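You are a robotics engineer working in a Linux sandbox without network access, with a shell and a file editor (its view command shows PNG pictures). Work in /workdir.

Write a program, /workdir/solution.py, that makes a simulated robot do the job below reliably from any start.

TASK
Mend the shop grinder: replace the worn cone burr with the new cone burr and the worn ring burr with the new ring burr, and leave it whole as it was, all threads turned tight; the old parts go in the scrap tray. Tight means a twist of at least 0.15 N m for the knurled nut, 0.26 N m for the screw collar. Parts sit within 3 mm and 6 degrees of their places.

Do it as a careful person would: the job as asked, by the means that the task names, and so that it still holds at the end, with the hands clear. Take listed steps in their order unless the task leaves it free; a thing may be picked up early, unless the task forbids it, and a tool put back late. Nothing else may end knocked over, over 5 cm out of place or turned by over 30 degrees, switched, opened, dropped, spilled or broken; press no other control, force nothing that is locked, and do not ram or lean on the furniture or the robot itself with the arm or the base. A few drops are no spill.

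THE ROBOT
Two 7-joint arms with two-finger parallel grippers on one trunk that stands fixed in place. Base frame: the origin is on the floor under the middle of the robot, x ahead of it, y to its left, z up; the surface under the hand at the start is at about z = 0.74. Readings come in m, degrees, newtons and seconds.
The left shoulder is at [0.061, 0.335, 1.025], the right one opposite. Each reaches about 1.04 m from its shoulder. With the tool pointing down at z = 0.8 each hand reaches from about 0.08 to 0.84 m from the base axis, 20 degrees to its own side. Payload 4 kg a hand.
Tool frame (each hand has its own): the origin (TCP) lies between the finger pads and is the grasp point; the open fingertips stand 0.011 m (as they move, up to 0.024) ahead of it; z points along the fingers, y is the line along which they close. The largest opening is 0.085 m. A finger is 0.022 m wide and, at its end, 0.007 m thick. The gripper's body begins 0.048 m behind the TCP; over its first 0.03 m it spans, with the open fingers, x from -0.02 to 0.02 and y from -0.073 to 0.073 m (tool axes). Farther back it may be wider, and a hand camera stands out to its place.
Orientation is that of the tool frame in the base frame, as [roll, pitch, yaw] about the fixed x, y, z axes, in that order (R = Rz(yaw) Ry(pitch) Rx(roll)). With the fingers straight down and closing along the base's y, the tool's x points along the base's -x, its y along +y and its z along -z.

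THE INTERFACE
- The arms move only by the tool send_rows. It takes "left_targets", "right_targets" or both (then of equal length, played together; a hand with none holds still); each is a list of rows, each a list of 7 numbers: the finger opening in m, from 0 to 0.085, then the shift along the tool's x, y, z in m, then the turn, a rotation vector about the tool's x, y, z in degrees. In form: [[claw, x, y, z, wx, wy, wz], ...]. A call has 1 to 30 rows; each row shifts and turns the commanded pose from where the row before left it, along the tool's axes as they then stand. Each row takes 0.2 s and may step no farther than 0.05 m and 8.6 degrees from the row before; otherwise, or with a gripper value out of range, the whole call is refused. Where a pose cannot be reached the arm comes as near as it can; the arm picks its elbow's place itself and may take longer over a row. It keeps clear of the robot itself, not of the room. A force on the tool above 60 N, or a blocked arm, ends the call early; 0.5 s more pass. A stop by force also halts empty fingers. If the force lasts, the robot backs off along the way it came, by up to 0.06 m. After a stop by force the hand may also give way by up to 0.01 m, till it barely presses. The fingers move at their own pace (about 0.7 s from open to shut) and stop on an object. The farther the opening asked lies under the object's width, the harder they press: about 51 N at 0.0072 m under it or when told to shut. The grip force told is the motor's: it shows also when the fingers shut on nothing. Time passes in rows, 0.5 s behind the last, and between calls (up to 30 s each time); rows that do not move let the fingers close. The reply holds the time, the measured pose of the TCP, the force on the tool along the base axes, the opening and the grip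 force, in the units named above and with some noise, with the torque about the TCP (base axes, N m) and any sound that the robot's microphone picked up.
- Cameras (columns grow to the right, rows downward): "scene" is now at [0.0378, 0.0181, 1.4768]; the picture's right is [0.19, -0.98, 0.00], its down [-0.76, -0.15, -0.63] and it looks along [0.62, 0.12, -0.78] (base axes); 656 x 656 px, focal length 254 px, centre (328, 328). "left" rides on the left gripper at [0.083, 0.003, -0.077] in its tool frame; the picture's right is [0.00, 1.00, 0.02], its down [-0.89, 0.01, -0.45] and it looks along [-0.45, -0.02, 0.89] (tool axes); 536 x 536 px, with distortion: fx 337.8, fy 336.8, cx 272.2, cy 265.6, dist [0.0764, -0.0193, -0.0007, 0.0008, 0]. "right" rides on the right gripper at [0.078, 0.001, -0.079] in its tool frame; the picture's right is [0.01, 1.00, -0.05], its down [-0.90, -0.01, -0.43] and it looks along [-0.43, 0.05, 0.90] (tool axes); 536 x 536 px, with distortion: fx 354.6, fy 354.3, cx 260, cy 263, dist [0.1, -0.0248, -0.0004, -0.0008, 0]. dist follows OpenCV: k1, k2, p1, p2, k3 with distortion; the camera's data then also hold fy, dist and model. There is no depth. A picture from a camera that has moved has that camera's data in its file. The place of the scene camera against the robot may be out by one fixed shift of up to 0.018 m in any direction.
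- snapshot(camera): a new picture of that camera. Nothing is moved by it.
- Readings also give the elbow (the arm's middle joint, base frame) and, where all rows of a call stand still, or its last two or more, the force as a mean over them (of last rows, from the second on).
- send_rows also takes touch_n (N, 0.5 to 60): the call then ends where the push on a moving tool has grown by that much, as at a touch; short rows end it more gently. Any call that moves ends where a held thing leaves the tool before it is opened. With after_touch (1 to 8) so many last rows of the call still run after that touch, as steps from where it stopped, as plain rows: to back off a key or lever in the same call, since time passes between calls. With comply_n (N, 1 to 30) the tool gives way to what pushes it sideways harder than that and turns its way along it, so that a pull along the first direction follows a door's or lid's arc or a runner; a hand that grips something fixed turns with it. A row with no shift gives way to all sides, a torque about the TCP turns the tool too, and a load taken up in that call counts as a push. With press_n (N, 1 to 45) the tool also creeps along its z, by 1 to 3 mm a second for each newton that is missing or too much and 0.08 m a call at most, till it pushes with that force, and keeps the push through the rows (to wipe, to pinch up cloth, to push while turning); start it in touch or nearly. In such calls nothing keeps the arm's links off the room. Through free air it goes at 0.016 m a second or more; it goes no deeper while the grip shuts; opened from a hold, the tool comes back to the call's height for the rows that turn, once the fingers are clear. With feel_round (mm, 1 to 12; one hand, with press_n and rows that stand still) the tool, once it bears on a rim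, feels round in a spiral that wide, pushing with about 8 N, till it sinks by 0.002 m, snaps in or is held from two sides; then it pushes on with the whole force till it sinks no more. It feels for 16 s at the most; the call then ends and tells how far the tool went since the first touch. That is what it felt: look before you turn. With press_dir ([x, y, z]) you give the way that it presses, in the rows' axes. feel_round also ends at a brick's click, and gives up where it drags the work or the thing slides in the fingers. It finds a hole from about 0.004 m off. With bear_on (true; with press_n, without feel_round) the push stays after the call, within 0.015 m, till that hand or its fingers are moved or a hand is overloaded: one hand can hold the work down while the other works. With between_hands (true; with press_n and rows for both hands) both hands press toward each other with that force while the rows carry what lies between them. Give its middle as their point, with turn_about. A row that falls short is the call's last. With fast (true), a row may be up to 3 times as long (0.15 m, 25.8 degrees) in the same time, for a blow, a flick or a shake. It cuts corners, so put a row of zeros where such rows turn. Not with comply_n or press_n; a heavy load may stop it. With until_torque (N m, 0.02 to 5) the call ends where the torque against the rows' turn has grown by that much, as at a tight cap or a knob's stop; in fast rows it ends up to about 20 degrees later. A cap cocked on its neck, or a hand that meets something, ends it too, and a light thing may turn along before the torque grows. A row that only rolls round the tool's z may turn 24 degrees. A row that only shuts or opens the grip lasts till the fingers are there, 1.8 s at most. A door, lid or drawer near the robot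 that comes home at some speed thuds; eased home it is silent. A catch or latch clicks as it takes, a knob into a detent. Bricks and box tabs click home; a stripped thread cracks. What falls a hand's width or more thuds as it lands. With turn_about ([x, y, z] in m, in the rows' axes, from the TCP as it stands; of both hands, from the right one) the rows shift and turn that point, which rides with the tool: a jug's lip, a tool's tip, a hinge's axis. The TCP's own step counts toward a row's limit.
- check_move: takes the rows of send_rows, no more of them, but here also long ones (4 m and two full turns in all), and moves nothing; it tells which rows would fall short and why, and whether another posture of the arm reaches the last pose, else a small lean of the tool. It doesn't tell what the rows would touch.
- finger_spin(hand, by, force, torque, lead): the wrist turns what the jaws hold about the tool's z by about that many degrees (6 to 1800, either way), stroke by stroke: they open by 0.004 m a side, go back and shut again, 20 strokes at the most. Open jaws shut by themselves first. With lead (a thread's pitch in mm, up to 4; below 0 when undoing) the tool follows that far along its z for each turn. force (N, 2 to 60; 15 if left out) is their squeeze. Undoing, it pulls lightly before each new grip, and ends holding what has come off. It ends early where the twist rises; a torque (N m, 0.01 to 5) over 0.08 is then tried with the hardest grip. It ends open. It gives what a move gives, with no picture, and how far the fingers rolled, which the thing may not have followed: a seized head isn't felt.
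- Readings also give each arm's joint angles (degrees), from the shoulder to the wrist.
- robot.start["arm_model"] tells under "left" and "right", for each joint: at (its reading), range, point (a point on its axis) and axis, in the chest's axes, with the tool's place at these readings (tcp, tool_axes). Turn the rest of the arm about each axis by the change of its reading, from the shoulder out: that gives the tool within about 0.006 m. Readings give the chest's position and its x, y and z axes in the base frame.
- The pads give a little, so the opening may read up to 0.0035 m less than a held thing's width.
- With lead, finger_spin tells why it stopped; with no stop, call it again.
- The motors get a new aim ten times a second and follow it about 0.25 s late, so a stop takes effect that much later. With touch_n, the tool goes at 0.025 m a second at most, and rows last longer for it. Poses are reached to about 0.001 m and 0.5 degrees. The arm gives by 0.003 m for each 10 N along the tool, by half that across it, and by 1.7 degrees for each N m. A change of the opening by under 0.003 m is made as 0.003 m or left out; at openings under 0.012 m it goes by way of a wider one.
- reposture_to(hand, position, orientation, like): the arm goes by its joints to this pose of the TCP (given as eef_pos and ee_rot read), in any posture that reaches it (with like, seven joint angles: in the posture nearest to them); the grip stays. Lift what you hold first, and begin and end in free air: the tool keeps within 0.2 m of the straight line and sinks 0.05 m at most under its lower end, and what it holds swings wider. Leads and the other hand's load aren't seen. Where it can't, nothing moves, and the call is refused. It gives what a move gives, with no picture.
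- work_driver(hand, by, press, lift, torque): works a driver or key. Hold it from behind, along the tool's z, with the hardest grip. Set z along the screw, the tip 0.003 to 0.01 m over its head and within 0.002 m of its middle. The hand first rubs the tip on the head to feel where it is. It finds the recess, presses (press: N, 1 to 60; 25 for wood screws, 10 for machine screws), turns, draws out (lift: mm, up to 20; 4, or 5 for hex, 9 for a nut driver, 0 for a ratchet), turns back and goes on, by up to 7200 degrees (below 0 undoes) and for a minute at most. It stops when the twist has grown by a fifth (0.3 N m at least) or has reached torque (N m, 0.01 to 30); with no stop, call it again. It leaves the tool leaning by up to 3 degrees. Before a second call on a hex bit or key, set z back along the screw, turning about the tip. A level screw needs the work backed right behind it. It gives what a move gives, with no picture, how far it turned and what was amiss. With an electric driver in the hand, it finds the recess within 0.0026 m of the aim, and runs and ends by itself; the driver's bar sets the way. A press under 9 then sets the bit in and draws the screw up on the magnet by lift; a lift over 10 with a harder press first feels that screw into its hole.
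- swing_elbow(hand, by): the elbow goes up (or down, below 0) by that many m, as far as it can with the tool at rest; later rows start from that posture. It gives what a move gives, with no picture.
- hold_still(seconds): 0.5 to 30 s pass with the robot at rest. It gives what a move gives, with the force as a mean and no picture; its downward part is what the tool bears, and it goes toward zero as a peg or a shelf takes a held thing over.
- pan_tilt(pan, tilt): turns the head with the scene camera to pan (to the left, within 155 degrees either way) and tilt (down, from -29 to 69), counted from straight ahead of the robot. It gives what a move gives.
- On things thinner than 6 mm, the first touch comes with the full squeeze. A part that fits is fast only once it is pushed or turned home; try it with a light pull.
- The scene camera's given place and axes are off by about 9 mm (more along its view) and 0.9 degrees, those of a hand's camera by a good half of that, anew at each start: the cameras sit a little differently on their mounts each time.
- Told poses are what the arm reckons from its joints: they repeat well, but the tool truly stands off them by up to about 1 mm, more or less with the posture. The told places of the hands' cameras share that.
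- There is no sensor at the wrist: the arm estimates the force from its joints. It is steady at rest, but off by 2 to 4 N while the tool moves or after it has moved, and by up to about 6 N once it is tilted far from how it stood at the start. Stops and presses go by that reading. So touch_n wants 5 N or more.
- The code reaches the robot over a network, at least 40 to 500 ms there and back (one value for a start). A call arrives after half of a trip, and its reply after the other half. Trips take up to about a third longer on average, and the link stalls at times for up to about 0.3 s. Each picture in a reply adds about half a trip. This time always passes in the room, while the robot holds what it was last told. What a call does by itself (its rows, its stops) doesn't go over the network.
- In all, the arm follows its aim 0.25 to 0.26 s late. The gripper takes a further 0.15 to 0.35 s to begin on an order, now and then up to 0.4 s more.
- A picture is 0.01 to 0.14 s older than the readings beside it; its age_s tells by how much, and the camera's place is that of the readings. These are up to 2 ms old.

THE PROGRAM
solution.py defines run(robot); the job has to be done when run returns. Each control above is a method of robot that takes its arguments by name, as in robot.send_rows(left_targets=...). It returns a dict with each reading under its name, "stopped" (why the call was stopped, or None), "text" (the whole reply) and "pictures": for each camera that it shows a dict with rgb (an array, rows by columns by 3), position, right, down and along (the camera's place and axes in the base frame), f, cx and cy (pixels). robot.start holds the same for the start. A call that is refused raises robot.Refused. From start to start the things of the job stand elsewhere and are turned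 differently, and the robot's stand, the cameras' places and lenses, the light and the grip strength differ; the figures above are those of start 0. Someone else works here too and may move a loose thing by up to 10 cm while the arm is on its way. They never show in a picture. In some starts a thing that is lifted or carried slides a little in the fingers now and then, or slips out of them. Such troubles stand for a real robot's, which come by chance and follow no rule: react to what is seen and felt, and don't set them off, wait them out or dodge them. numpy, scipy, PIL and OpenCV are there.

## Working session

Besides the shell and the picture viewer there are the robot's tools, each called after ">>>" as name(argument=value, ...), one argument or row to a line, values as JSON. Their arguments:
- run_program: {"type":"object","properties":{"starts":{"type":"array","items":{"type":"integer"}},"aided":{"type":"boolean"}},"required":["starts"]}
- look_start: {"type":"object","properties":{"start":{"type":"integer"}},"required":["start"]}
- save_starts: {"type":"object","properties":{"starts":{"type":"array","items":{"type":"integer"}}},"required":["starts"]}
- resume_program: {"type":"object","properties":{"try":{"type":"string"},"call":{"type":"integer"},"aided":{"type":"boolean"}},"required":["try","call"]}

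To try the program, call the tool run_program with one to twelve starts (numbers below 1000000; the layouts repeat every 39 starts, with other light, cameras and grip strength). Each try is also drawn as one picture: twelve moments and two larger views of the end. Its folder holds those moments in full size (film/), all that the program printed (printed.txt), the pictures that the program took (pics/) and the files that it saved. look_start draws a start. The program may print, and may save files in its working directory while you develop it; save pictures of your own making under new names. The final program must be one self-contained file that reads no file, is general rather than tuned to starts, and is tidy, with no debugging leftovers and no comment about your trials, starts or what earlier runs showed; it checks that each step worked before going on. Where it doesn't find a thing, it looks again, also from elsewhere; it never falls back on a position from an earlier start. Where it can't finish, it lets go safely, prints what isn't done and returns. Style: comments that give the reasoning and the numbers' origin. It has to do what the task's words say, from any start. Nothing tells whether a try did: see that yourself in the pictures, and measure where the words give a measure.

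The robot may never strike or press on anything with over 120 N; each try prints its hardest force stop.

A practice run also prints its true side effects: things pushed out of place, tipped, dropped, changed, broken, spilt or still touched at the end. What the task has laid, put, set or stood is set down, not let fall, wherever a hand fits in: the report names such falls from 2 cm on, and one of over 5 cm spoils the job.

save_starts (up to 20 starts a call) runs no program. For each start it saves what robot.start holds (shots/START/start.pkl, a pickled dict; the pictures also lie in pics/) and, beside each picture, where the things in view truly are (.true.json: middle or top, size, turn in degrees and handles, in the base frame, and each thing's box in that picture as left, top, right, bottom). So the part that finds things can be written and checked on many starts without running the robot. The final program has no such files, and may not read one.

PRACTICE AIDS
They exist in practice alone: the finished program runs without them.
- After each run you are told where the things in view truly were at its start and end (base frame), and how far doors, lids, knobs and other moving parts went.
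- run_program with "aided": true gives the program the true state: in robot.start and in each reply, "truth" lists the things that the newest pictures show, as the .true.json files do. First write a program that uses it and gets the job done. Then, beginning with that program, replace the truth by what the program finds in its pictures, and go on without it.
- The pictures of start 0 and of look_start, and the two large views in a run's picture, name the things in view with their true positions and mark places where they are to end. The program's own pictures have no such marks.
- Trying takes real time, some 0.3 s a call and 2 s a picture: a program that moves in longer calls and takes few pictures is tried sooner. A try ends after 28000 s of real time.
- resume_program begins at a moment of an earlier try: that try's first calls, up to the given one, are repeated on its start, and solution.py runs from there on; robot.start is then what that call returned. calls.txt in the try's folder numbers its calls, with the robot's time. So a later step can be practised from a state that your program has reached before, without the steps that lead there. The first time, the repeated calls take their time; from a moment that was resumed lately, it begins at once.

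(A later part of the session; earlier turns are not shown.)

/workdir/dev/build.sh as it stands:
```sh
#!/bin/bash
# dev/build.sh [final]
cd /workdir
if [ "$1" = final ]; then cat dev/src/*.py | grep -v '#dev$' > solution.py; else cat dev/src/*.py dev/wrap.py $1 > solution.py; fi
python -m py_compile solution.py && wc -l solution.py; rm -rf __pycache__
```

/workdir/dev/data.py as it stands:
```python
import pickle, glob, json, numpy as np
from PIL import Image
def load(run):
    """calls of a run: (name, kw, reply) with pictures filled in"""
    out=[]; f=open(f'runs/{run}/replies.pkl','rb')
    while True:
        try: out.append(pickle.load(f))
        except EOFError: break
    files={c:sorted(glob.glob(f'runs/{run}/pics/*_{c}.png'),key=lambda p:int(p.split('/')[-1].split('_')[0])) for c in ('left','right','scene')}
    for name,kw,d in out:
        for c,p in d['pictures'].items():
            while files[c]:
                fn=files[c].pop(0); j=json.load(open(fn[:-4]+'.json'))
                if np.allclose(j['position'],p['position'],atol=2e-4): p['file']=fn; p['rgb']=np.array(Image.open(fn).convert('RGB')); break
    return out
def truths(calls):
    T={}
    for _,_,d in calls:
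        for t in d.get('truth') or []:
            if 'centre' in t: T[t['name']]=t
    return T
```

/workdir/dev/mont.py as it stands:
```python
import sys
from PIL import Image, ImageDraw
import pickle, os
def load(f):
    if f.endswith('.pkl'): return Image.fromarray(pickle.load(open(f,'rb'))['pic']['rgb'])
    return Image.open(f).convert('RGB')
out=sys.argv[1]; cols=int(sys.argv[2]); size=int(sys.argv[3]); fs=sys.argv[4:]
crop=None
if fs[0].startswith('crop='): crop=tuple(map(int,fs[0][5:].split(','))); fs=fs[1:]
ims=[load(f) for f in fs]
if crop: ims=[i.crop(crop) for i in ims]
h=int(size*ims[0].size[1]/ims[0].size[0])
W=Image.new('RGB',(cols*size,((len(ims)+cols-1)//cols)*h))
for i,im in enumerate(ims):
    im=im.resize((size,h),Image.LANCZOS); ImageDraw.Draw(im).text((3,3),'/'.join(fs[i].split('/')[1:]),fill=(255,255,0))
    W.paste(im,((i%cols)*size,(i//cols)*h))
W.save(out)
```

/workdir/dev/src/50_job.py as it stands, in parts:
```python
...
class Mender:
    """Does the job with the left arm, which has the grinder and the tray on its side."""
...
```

>>> run_program(
  starts=[231,232,233,234,235,236,237,238,239,240,241,242],
)

```text
start 231: the program ran to its end; ended at 1613 s after 781 calls; force stops 0; side effects: none; picture: runs/042_start231/film.png
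truly, at the start (base frame, m): new cone burr middle [0.477, 0.089, 0.754], turned 44.0 degrees; new ring burr middle [0.595, 0.145, 0.753], turned -85.0 degrees; bean hopper middle [0.507, 0.256, 0.956], turned -78.0 degrees; hopper lid middle [0.507, 0.256, 1.012], turned -78.0 degrees; screw collar middle [0.507, 0.256, 0.892], turned -78.0 degrees; scrap tray top [0.553, 0.444, 0.745], turned -82.0 degrees; outlet gate middle [0.525, -0.108, 0.783], turned -43.0 degrees; scrap tray middle [0.553, 0.444, 0.755], turned -82.0 degrees; white bush middle [0.593, -0.066, 0.754], turned -60.0 degrees; slotted block middle [0.525, -0.108, 0.753], turned -43.0 degrees
truly, at the end (base frame, m): bean hopper middle [0.507, 0.256, 0.956], turned -76.0 degrees; hopper lid middle [0.508, 0.256, 1.012], turned -77.0 degrees; screw collar middle [0.507, 0.256, 0.892], turned 80.0 degrees; worn cone burr middle [0.559, 0.409, 0.758], turned -119.0 degrees; worn ring burr middle [0.551, 0.464, 0.757], turned -23.0 degrees; scrap tray top [0.553, 0.444, 0.745], turned -82.0 degrees; outlet gate middle [0.525, -0.108, 0.783], turned -43.0 degrees; white bush middle [0.593, -0.066, 0.754], turned -60.0 degrees

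start 232: the program ran to its end; ended at 1479 s after 806 calls; force stops 0; side effects: none; picture: runs/042_start232/film.png
truly, at the start (base frame, m): new cone burr middle [0.61, 0.014, 0.747], turned -113.0 degrees; new ring burr middle [0.564, 0.2, 0.746], turned 152.0 degrees; bean hopper middle [0.578, 0.341, 0.938], turned -78.0 degrees; hopper lid middle [0.578, 0.341, 0.992], turned -78.0 degrees; screw collar middle [0.578, 0.341, 0.877], turned -78.0 degrees; scrap tray top [0.638, 0.546, 0.738], turned -83.0 degrees; outlet gate middle [0.526, -0.048, 0.775], turned -39.0 degrees; slotted block middle [0.526, -0.048, 0.746], turned -39.0 degrees
truly, at the end (base frame, m): bean hopper middle [0.578, 0.341, 0.938], turned -79.0 degrees; hopper lid middle [0.577, 0.34, 0.992], turned -78.0 degrees; screw collar middle [0.578, 0.341, 0.877], turned 53.0 degrees; worn cone burr middle [0.643, 0.511, 0.751], turned 104.0 degrees; worn ring burr middle [0.636, 0.565, 0.75], turned -26.0 degrees; scrap tray top [0.638, 0.546, 0.738], turned -83.0 degrees; outlet gate middle [0.526, -0.048, 0.775], turned -39.0 degrees

start 233: the program ran to its end; ended at 1593 s after 844 calls; force stops 0; side effects: none; picture: runs/042_start233/film.png
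truly, at the start (base frame, m): new cone burr middle [0.557, 0.091, 0.761], turned -27.0 degrees; new ring burr middle [0.376, 0.029, 0.761], turned -25.0 degrees; bean hopper middle [0.465, 0.223, 0.955], turned -84.0 degrees; hopper lid middle [0.465, 0.223, 1.009], turned -84.0 degrees; screw collar middle [0.465, 0.223, 0.894], turned -84.0 degrees; scrap tray top [0.546, 0.454, 0.753], turned -85.0 degrees
truly, at the end (base frame, m): bean hopper middle [0.465, 0.223, 0.955], turned -84.0 degrees; hopper lid middle [0.464, 0.223, 1.009], turned -85.0 degrees; screw collar middle [0.465, 0.223, 0.894], turned -43.0 degrees; worn cone burr middle [0.549, 0.418, 0.766], turned 90.0 degrees; worn ring burr middle [0.545, 0.473, 0.765], turned -113.0 degrees; scrap tray top [0.546, 0.454, 0.753], turned -85.0 degrees; leaflet middle [0.722, 0.095, 0.881], turned -86.0 degrees; outlet gate middle [0.367, -0.135, 0.791], turned -110.0 degrees

start 234: the program ran to its end; ended at 1585 s after 793 calls; force stops 0; side effects: none; picture: runs/042_start234/film.png
truly, at the start (base frame, m): new cone burr middle [0.427, -0.076, 0.752], turned 128.0 degrees; new ring burr middle [0.537, -0.068, 0.751], turned 138.0 degrees; bean hopper middle [0.6, 0.106, 0.939], turned -98.0 degrees; hopper lid middle [0.6, 0.106, 0.992], turned -98.0 degrees; screw collar middle [0.6, 0.106, 0.88], turned -98.0 degrees; scrap tray top [0.73, 0.3, 0.743], turned -81.0 degrees; outlet gate middle [0.414, -0.195, 0.782], turned -134.0 degrees; slotted block middle [0.414, -0.195, 0.751], turned -134.0 degrees
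truly, at the end (base frame, m): bean hopper middle [0.6, 0.106, 0.939], turned -98.0 degrees; hopper lid middle [0.6, 0.105, 0.992], turned -98.0 degrees; screw collar middle [0.6, 0.106, 0.88], turned 136.0 degrees; worn cone burr middle [0.737, 0.266, 0.756], turned -140.0 degrees; worn ring burr middle [0.728, 0.321, 0.755], turned -106.0 degrees; scrap tray top [0.73, 0.3, 0.743], turned -81.0 degrees; outlet gate middle [0.414, -0.195, 0.782], turned -134.0 degrees; white bush middle [0.523, -0.228, 0.753], turned -120.0 degrees

start 235: the program ran to its end; ended at 1528 s after 838 calls; force stops 0; side effects: none; picture: runs/042_start235/film.png
truly, at the start (base frame, m): new cone burr middle [0.718, -0.106, 0.762], turned -7.0 degrees; new ring burr middle [0.515, -0.065, 0.761], turned -139.0 degrees; bean hopper middle [0.627, 0.13, 0.953], turned -94.0 degrees; hopper lid middle [0.627, 0.13, 1.006], turned -94.0 degrees; screw collar middle [0.627, 0.13, 0.892], turned -94.0 degrees; scrap tray top [0.73, 0.321, 0.754], turned -92.0 degrees; outlet gate middle [0.476, -0.204, 0.792], turned -117.0 degrees; slotted block middle [0.476, -0.204, 0.761], turned -117.0 degrees
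truly, at the end (base frame, m): bean hopper middle [0.627, 0.13, 0.953], turned -94.0 degrees; hopper lid middle [0.628, 0.131, 1.006], turned -94.0 degrees; screw collar middle [0.627, 0.13, 0.892], turned 29.0 degrees; worn cone burr middle [0.73, 0.284, 0.766], turned -94.0 degrees; worn ring burr middle [0.731, 0.34, 0.765], turned -119.0 degrees; scrap tray top [0.73, 0.321, 0.754], turned -92.0 degrees; outlet gate middle [0.476, -0.204, 0.792], turned -117.0 degrees; star knob middle [0.647, -0.196, 0.767], turned -150.0 degrees

start 236: the program ran to its end; ended at 1489 s after 807 calls; force stops 0; side effects: none; picture: runs/042_start236/film.png
truly, at the start (base frame, m): new cone burr middle [0.564, -0.045, 0.749], turned 107.0 degrees; new ring burr middle [0.476, -0.049, 0.748], turned 18.0 degrees; bean hopper middle [0.547, 0.223, 0.937], turned -85.0 degrees; hopper lid middle [0.547, 0.223, 0.989], turned -85.0 degrees; screw collar middle [0.547, 0.223, 0.877], turned -85.0 degrees; scrap tray top [0.637, 0.403, 0.741], turned -91.0 degrees; outlet gate middle [0.48, -0.139, 0.778], turned -58.0 degrees; slotted block middle [0.48, -0.139, 0.748], turned -58.0 degrees; white bush middle [0.556, -0.107, 0.751], turned -58.0 degrees
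truly, at the end (base frame, m): bean hopper middle [0.547, 0.223, 0.937], turned -86.0 degrees; hopper lid middle [0.547, 0.222, 0.989], turned -85.0 degrees; screw collar middle [0.547, 0.223, 0.877], turned -27.0 degrees; worn cone burr middle [0.637, 0.368, 0.753], turned 6.0 degrees; worn ring burr middle [0.638, 0.424, 0.752], turned -33.0 degrees; scrap tray top [0.637, 0.403, 0.741], turned -91.0 degrees; outlet gate middle [0.48, -0.139, 0.778], turned -58.0 degrees; white bush middle [0.556, -0.107, 0.751], turned -58.0 degrees

start 237: the program ran to its end; ended at 1651 s after 803 calls; force stops 0; side effects: none; picture: runs/042_start237/film.png
truly, at the start (base frame, m): new cone burr middle [0.492, -0.152, 0.756], turned 113.0 degrees; new ring burr middle [0.394, 0.142, 0.755], turned -97.0 degrees; bean hopper middle [0.525, 0.176, 0.953], turned -89.0 degrees; hopper lid middle [0.525, 0.176, 1.009], turned -89.0 degrees; screw collar middle [0.525, 0.176, 0.891], turned -89.0 degrees; scrap tray top [0.624, 0.391, 0.748], turned -103.0 degrees; outlet gate middle [0.398, -0.144, 0.788], turned -47.0 degrees; slotted block middle [0.398, -0.144, 0.756], turned -47.0 degrees; white bush middle [0.545, -0.192, 0.757], turned -120.0 degrees
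truly, at the end (base frame, m): bean hopper middle [0.525, 0.177, 0.953], turned -89.0 degrees; hopper lid middle [0.524, 0.176, 1.009], turned -90.0 degrees; screw collar middle [0.525, 0.176, 0.891], turned 2.0 degrees; worn cone burr middle [0.618, 0.358, 0.761], turned -38.0 degrees; worn ring burr middle [0.631, 0.412, 0.76], turned -33.0 degrees; scrap tray top [0.626, 0.391, 0.748], turned -103.0 degrees; outlet gate middle [0.398, -0.144, 0.788], turned -47.0 degrees

start 238: the program ran to its end; ended at 1507 s after 801 calls; force stops 0; side effects: none; picture: runs/042_start238/film.png
truly, at the start (base frame, m): new cone burr middle [0.58, 0.04, 0.759], turned 159.0 degrees; new ring burr middle [0.734, 0.048, 0.758], turned 104.0 degrees; bean hopper middle [0.653, 0.149, 0.957], turned -88.0 degrees; hopper lid middle [0.653, 0.149, 1.012], turned -88.0 degrees; screw collar middle [0.653, 0.149, 0.894], turned -88.0 degrees; scrap tray top [0.728, 0.363, 0.75], turned -73.0 degrees; outlet gate middle [0.536, -0.182, 0.788], turned -80.0 degrees; slotted block middle [0.536, -0.182, 0.758], turned -80.0 degrees; tumbler middle [0.671, -0.11, 0.793], turned 172.0 degrees
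truly, at the end (base frame, m): bean hopper middle [0.653, 0.149, 0.957], turned -87.0 degrees; hopper lid middle [0.653, 0.149, 1.012], turned -88.0 degrees; screw collar middle [0.653, 0.149, 0.894], turned -53.0 degrees; worn cone burr middle [0.741, 0.327, 0.763], turned -72.0 degrees; worn ring burr middle [0.724, 0.382, 0.762], turned -97.0 degrees; scrap tray top [0.728, 0.363, 0.75], turned -73.0 degrees; tumbler middle [0.671, -0.11, 0.793], turned 172.0 degrees; outlet gate middle [0.536, -0.182, 0.788], turned -80.0 degrees

start 239: the program ran to its end; ended at 1784 s after 854 calls; force stops 0; side effects: none; picture: runs/042_start239/film.png
truly, at the start (base frame, m): new cone burr middle [0.537, 0.098, 0.757], turned 175.0 degrees; new ring burr middle [0.422, -0.091, 0.756], turned -122.0 degrees; bean hopper middle [0.456, 0.181, 0.947], turned -85.0 degrees; hopper lid middle [0.456, 0.181, 1.0], turned -85.0 degrees; screw collar middle [0.456, 0.181, 0.887], turned 92.0 degrees; scrap tray top [0.553, 0.379, 0.749], turned -67.0 degrees; outlet gate middle [0.364, -0.189, 0.789], turned -88.0 degrees; white bush middle [0.455, -0.166, 0.757], turned -105.0 degrees; star knob middle [0.597, -0.138, 0.76], turned -32.0 degrees; leaflet middle [0.772, 0.029, 0.887], turned -89.0 degrees
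truly, at the end (base frame, m): bean hopper middle [0.456, 0.181, 0.946], turned -85.0 degrees; hopper lid middle [0.456, 0.181, 0.999], turned -85.0 degrees; screw collar middle [0.456, 0.181, 0.886], turned 68.0 degrees; worn cone burr middle [0.567, 0.346, 0.761], turned -67.0 degrees; worn ring burr middle [0.544, 0.398, 0.76], turned 3.0 degrees; scrap tray top [0.553, 0.379, 0.749], turned -67.0 degrees; outlet gate middle [0.364, -0.189, 0.789], turned -88.0 degrees

start 240: the program ran to its end; ended at 1459 s after 816 calls; force stops 0; side effects: none; picture: runs/042_start240/film.png
truly, at the start (base frame, m): new cone burr middle [0.554, 0.037, 0.752], turned -36.0 degrees; new ring burr middle [0.59, -0.103, 0.751], turned 150.0 degrees; bean hopper middle [0.66, 0.16, 0.941], turned -88.0 degrees; hopper lid middle [0.66, 0.16, 0.995], turned -88.0 degrees; screw collar middle [0.66, 0.16, 0.882], turned -88.0 degrees; scrap tray top [0.766, 0.337, 0.744], turned -71.0 degrees; thick bleach bottle middle [0.54, 0.332, 0.873], turned 62.0 degrees; outlet gate middle [0.583, -0.192, 0.786], turned -50.0 degrees
truly, at the end (base frame, m): bean hopper middle [0.659, 0.16, 0.941], turned -87.0 degrees; hopper lid middle [0.659, 0.16, 0.995], turned -88.0 degrees; screw collar middle [0.66, 0.16, 0.882], turned 172.0 degrees; worn cone burr middle [0.779, 0.304, 0.756], turned -58.0 degrees; worn ring burr middle [0.775, 0.342, 0.755], turned -132.0 degrees; scrap tray top [0.762, 0.343, 0.744], turned -69.0 degrees; outlet gate middle [0.583, -0.192, 0.786], turned -50.0 degrees; white bush middle [0.687, -0.169, 0.753], turned -78.0 degrees

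start 241: the program ran to its end; ended at 1675 s after 815 calls; force stops 0; side effects: none; picture: runs/042_start241/film.png
truly, at the start (base frame, m): new cone burr middle [0.527, 0.114, 0.742], turned -162.0 degrees; new ring burr middle [0.643, 0.053, 0.741], turned -28.0 degrees; bean hopper middle [0.598, 0.255, 0.932], turned -85.0 degrees; hopper lid middle [0.598, 0.255, 0.986], turned -85.0 degrees; screw collar middle [0.598, 0.255, 0.872], turned 94.0 degrees; scrap tray top [0.672, 0.469, 0.734], turned -83.0 degrees; washing-up liquid middle [0.465, 0.414, 0.826], turned -46.0 degrees; outlet gate middle [0.486, -0.143, 0.775], turned -134.0 degrees; slotted block middle [0.486, -0.143, 0.743], turned -134.0 degrees
truly, at the end (base frame, m): bean hopper middle [0.598, 0.255, 0.932], turned -85.0 degrees; hopper lid middle [0.598, 0.255, 0.985], turned -85.0 degrees; screw collar middle [0.598, 0.255, 0.872], turned 169.0 degrees; worn cone burr middle [0.678, 0.433, 0.746], turned 83.0 degrees; worn ring burr middle [0.671, 0.489, 0.745], turned -107.0 degrees; scrap tray top [0.672, 0.469, 0.734], turned -83.0 degrees; white bush middle [0.611, -0.075, 0.743], turned -74.0 degrees; leaflet middle [0.885, 0.073, 0.864], turned -80.0 degrees

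start 242: the program ran to its end; ended at 1764 s after 877 calls; force stops 0; side effects: none; picture: runs/042_start242/film.png
truly, at the start (base frame, m): new cone burr middle [0.531, 0.066, 0.752], turned -159.0 degrees; new ring burr middle [0.669, 0.114, 0.751], turned -75.0 degrees; bean hopper middle [0.583, 0.258, 0.941], turned -81.0 degrees; hopper lid middle [0.583, 0.258, 0.995], turned -81.0 degrees; screw collar middle [0.583, 0.258, 0.882], turned 138.0 degrees; scrap tray top [0.662, 0.458, 0.744], turned -98.0 degrees; washing-up liquid middle [0.452, 0.408, 0.835], turned -120.0 degrees; outlet gate middle [0.553, -0.07, 0.784], turned -56.0 degrees
truly, at the end (base frame, m): new cone burr middle [0.527, 0.058, 0.753], turned 162.0 degrees; new ring burr middle [0.669, 0.114, 0.751], turned -75.0 degrees; spacer ring middle [0.576, 0.396, 0.743], turned -46.0 degrees; bean hopper middle [0.458, 0.115, 0.784], turned -103.0 degrees; finger guard middle [0.457, 0.115, 0.783], turned -103.0 degrees; hopper lid middle [0.635, 0.02, 0.755], turned -12.0 degrees; knurled nut middle [0.594, 0.112, 0.748], turned 120.0 degrees; screw collar middle [0.555, 0.504, 0.764], turned 120.0 degrees; worn cone burr middle [0.658, 0.424, 0.756], turned 91.0 degrees; worn ring burr middle [0.665, 0.48, 0.755], turned -29.0 degrees; scrap tray top [0.662, 0.458, 0.744], turned -98.0 degrees; outlet gate middle [0.553, -0.07, 0.784], turned -56.0 degrees; slotted block middle [0.553, -0.07, 0.752], turned -56.0 degrees
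Beginning this step anew, as the new cone burr slipped out of the fingers.
Beginning this step anew, as the new cone burr could not be picked up.
Beginning this step anew, as the new cone burr could not be picked up.
Beginning this step anew, as the new cone burr could not be picked up.
Beginning this step anew, as the new cone burr could not be picked up.
Stopped, as the new cone burr gave trouble 5 times. Not done: fit the new cone burr, fit the spacer, fit the nut, fit the new ring burr, fit the collar, fit the hopper, fit the lid.
```

```bash
cd /workdir; p=runs/042_start242/pics; ls $p | grep left.png | sed 's/_left.png//' | sort -n | tr '\n' ' '; echo; grep snapshot runs/042_start242/calls.txt | awk '{printf "%s ", $1}'
```

```text
000 007 011 015 019 023 032 036 041 044 048 051 056 098 102 131 135 138 141 240 277 409 447 451 454 471 474 477 490 493 496 508 512 515 525 528 531 542 545 548 558 562 565 575 578 581 594 597 600 610 613 617 627 630 633 644 647 650 660 663 666 677 680 683 693 696 699 712 715 718 728 731 734 745 748 751 761 764 767 778 781 784 794 797 800 811 814 817 829 832 835 845 849 852 862 865 868 878 881 884 895 898 901 911 914 917 927 931 934 
2 6 9 12 15 18 25 28 32 35 38 41 45 79 82 107 110 113 116 202 237 361 397 401 404 420 423 426 438 441 444 456 459 462 472 475 478 488 491 494 504 507 510 520 523 526 538 541 544 554 557 560 570 573 576 586 589 592 602 605 608 618 621 624 634 637 640 652 655 658 668 671 674 684 687 690 700 703 706 716 719 722 732 735 738 748 751 754 766 769 772 782 785 788 798 801 804 814 817 820 830 833 836 846 849 852 862 865 868 
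```

```bash
cd /workdir && p=runs/042_start242/pics; python dev/mont.py /tmp/m.png 4 340 $p/{451,454,471,474,477,490,508,927}_left.png; sed -n '404,445p' runs/042_start242/calls.txt | awk '{printf "%s@%s%s ", $1, $2, ($4=="send_rows"?"":"*")}'
```

```text
404@774.2* 405@776.5 406@777.6 407@779.5 408@780.5 409@781.6 410@782.5 411@784.2 412@786.0 413@787.3 414@788.7 415@790.0 416@792.5 417@796.7 418@798.0 419@799.0 420@799.2* 421@803.5 422@804.4 423@804.6* 424@808.8 425@809.7 426@809.9* 427@819.1 428@821.5 429@822.4 430@823.3 431@824.9 432@825.8 433@826.6 434@828.6 435@830.9 436@831.8 437@832.7 438@833.0* 439@837.2 440@838.1 441@838.3* 442@842.5 443@843.4 444@843.6* 445@853.6 
```

View /tmp/m.png

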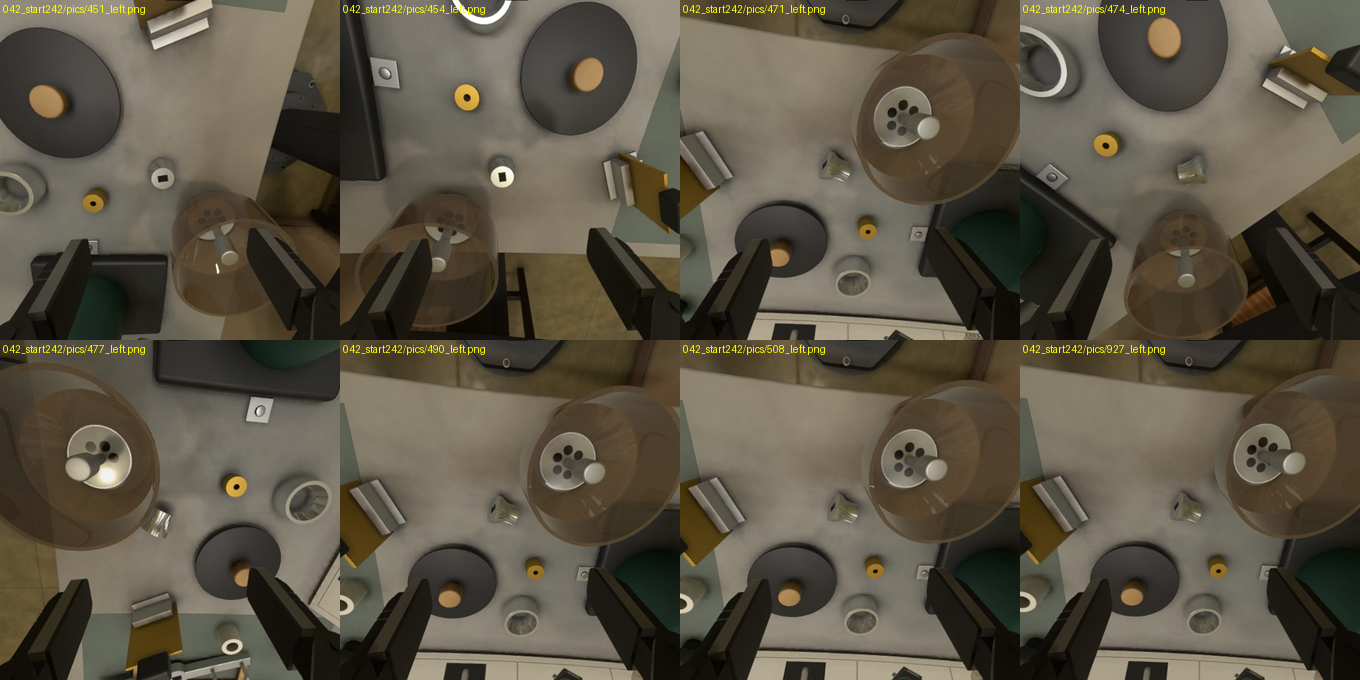

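```bash
cd /workdir; ls runs/042_start242/film; f=runs/042_start242/film; python dev/mont.py /tmp/m.png 4 340 crop=150,220,450,520 $(ls $f/*.png | sed -n '3,10p'); sed -n 1,60p dev/t_tip.py; cat dev/replay.sh
```

```text
00_0s.png
01_46s.png
02_100s.png
03_161s.png
04_252s.png
05_408s.png
06_637s.png
07_784s.png
08_974s.png
09_1202s.png
10_1481s.png
11_1764s.png
import sys,time,re; sys.path.insert(0,'dev')
from data import *
def dev(*a): pass
for f in sorted(glob.glob('dev/src/*.py')): exec(open(f).read())
def state(run):
    h,bare,axis,mount,sc=pickle.load(open(run+'/bench.pkl','rb')); L=open(run+'/log.txt').read().split('\n')
    m=object.__new__(Mender); a=m.arm=object.__new__(Arm); a.shoulder=SHOULDER; a.held=None
    m.axis=axis; m.back=[float(l.split()[1]) for l in L if re.match(r'back -?[\d.]+$',l)][0]
    t=[l for l in L if l.startswith('tray (')][0]; tray=eval(t[5:t.index(') (')+1].replace('array','np.array'))
    parts={}
    for l in L:
        if l.startswith('DRILL') or l.startswith('carry new cone'): break
        g=re.match(r'VS ([a-z ]+) \[(.*?)\]',l)
        if g:
            n=g.group(1); k=n.replace('new ','').replace('worn ',''); p=parts.setdefault(n,Part(k,axis,sc,n[:-len(k)].strip())); p.foot=np.array(g.group(2).split(),float)
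    b=m.bench=object.__new__(Bench); b.axis=axis; b.parts=list(parts.values()); b.grid=Grid(axis + [0.02, -0.05, 0], [0.38, 0.48], 4 * MM); b.heights=h; b.bare=bare
    ahead,aside=b.offsets(axis,bearing(m.back)); top=ndimage.binary_opening(bare,disc(11)); b.left_edge=np.percentile(aside[top],99.8); b.inland=ahead-np.percentile(ahead[top],1); h[b.inland<0.015]=0; b.set_tray(tray)
    return m,parts
def draw(m,marks=()):
    b=m.bench; g=b.grid
    im=cv2.applyColorMap(np.uint8(b.heights/0.3*255),cv2.COLORMAP_TURBO)[...,::-1].copy(); im[b.bare]=(90,90,90)
    im=cv2.resize(im[::-1,::-1],None,fx=1.6,fy=1.6,interpolation=cv2.INTER_NEAREST)
    def px(p): i,j=g.index(p); return (int(1.6*(g.shape[1]-j)),int(1.6*(g.shape[0]-i)))
    for p in b.parts: cv2.circle(im,px(p.foot),int(p.radius/g.cell*1.6),(255,255,255),-1)
    for p in marks: cv2.circle(im,px(p),2,(0,255,0),-1)
    return im
if __name__=='__main__':
  ims=[]
  for run in sorted(sum((glob.glob(f'runs/{r}*') for r in sys.argv[1:]),[])):
    m,parts=state(run); a=m.arm; out=[]; marks=[]; t=time.time()
    rooms=[]
    for n in ('lid','hopper','collar','nut','spacer'): parts[n].foot=m.axis+UP*parts[n].seat
    for n in ('lid','hopper','collar','nut','spacer'):
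        p=parts[n]; a.held=p; a.hold=p.in_jaws+[0,0,p.waist]; done=False
        for wanted in (12*MM,0):
            for k,s in enumerate(m.bench.spots(p,a.shoulder)):
                sw=m.best_swing(s,a.hold,p.opening); r=m.room(a.place_for(s,a.hold,sw),sw,0,p.opening)
                if r>wanted: p.foot=s; rooms.append(round(r/MM)); done=True; break
            if done: break
        else: rooms.append(None)
    for n,face in [('nut','side'),('spacer','side'),('new cone burr','side'),('new ring burr','top'),('collar','side')]:
        p=parts[n]; p.rest(face); a.held=p; a.hold=p.in_jaws+[0,0,p.waist]
        w=max(product(m.bench.spots(p,a.shoulder),SWINGS,TIPS[face]),key=lambda w:m.tipping_room(*w)+w[2]*MM)
        out.append(f'{w[2]}:{round(m.tipping_room(*w)/MM)}'); marks.append(w[0]); p.rest('foot')
    print(run[9:],round(m.bench.left_edge,3),rooms,*out,'edge',[round(m.bench.inland[m.bench.grid.index(parts[n].foot)]*100) for n in ('lid','hopper','collar','nut','spacer','new cone burr','new ring burr')],round(m.bench.inland[m.bench.grid.index(m.axis)]*100),round(time.time()-t,1))
    im=draw(m,marks); cv2.putText(im,run[9:],(5,15),0,0.5,(255,255,255)); ims.append(im)
  while len(ims)%4: ims.append(0*ims[0])
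  Image.fromarray(np.vstack([np.hstack(ims[i:i+4]) for i in range(0,len(ims),4)])).save('/tmp/a.png')
#!/bin/bash
# dev/replay.sh 028_start96 327 : build that replays the recorded replies up to that call, then goes live (for resume_program)
cd /workdir
cat > /tmp/replay.py <<EOF


import sys as _sys, os as _os
_sys.path.insert(0, '/workdir/dev'); _cwd = _os.getcwd(); _os.chdir('/workdir')
from data import load as _load
_C = _load('$1')[:$2 + 1]; _os.chdir(_cwd)
class _Replay:
    def __init__(s, r): s.r = r; s.start = _C[0][2]; s.Refused = r.Refused; s.n = 0
    def __getattr__(s, name):
        def call(**kw):
            s.n += 1
            if s.n < len(_C):
                assert _C[s.n][0] == name, (s.n, name)
                return _C[s.n][2]
            return getattr(s.r, name)(**kw)
        return call
_run2 = run
def run(robot): _run2(_Replay(robot))
EOF
dev/build.sh /tmp/replay.py
```

View /tmp/m.png

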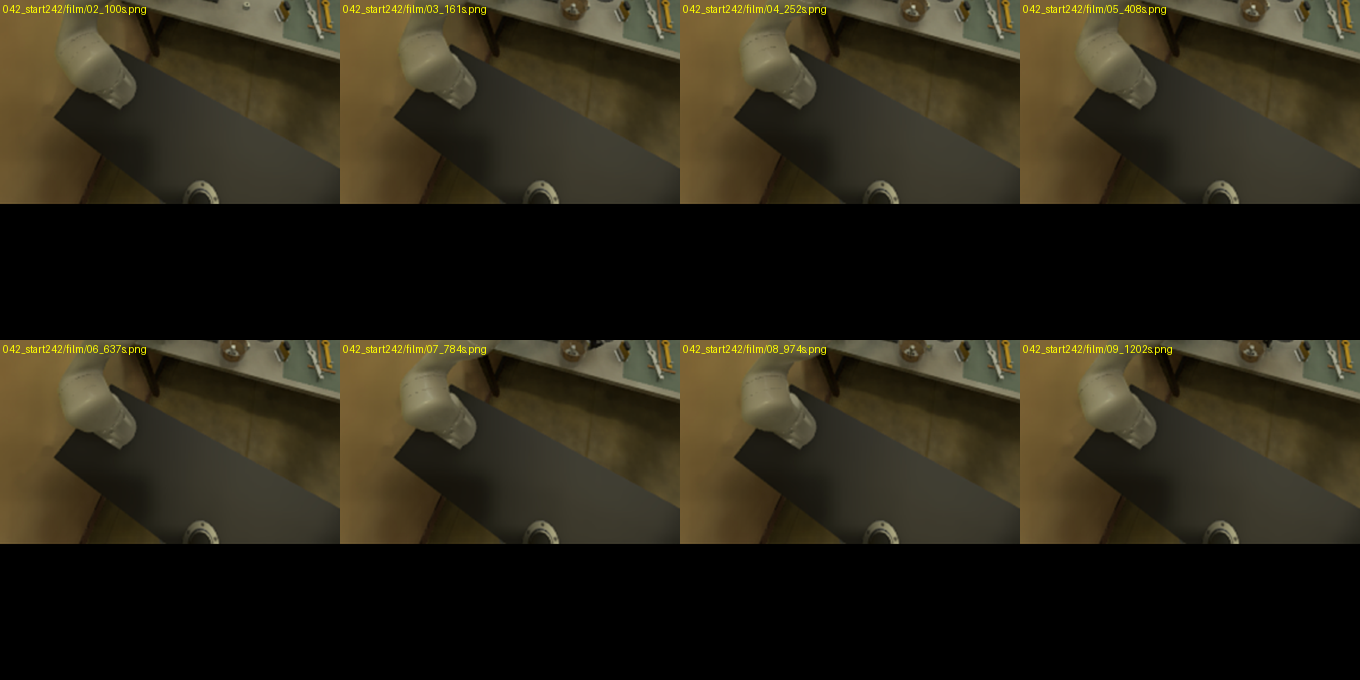

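```bash
cd /workdir && cat > /tmp/stop.py <<'EOF'
def _stop(self, nut): raise SystemExit
Mender.find_axis = _stop
EOF
dev/build.sh /tmp/stop.py; p=runs/042_start242/pics; python dev/mont.py /tmp/m.png 3 400 $p/{041,044,048,051,056,409}_left.png
```

```text
1663 solution.py
```

>>> run_program(
  starts=[242],
  aided=true,
)

```text
start 242: the program ran to its end; ended at 175 s after 103 calls; force stops 0; side effects: none; picture: runs/043_start242/film.png
truly, at the start (base frame, m): new cone burr middle [0.531, 0.066, 0.752], turned -159.0 degrees; new ring burr middle [0.669, 0.114, 0.751], turned -75.0 degrees; bean hopper middle [0.583, 0.258, 0.941], turned -81.0 degrees; hopper lid middle [0.583, 0.258, 0.995], turned -81.0 degrees; screw collar middle [0.583, 0.258, 0.882], turned 138.0 degrees; scrap tray top [0.662, 0.458, 0.744], turned -98.0 degrees; outlet gate middle [0.553, -0.07, 0.784], turned -56.0 degrees
truly, at the end (base frame, m): new cone burr middle [0.531, 0.066, 0.752], turned -159.0 degrees; new ring burr middle [0.669, 0.114, 0.751], turned -75.0 degrees; bean hopper middle [0.631, 0.013, 0.784], turned -45.0 degrees; finger guard middle [0.63, 0.013, 0.783], turned -45.0 degrees; hopper lid middle [0.496, 0.416, 0.755], turned -62.0 degrees; knurled nut middle [0.583, 0.258, 0.896], turned -81.0 degrees; screw collar middle [0.583, 0.258, 0.882], turned 138.0 degrees; scrap tray top [0.662, 0.458, 0.744], turned -98.0 degrees; outlet gate middle [0.553, -0.07, 0.784], turned -56.0 degrees; slotted block middle [0.553, -0.07, 0.752], turned -56.0 degrees; white bush middle [0.663, -0.092, 0.752], turned -106.0 degrees; star knob middle [0.758, -0.092, 0.755], turned -107.0 degrees; steel arm middle [0.611, -0.175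, 0.76], turned 22.0 degrees; leaflet middle [0.842, 0.183, 0.868], turned -87.0 degrees; wooden ribs middle [0.638, -0.205, 0.744], turned 9.0 degrees; brass arm middle [0.682, -0.221, 0.761], turned 12.0 degrees
```

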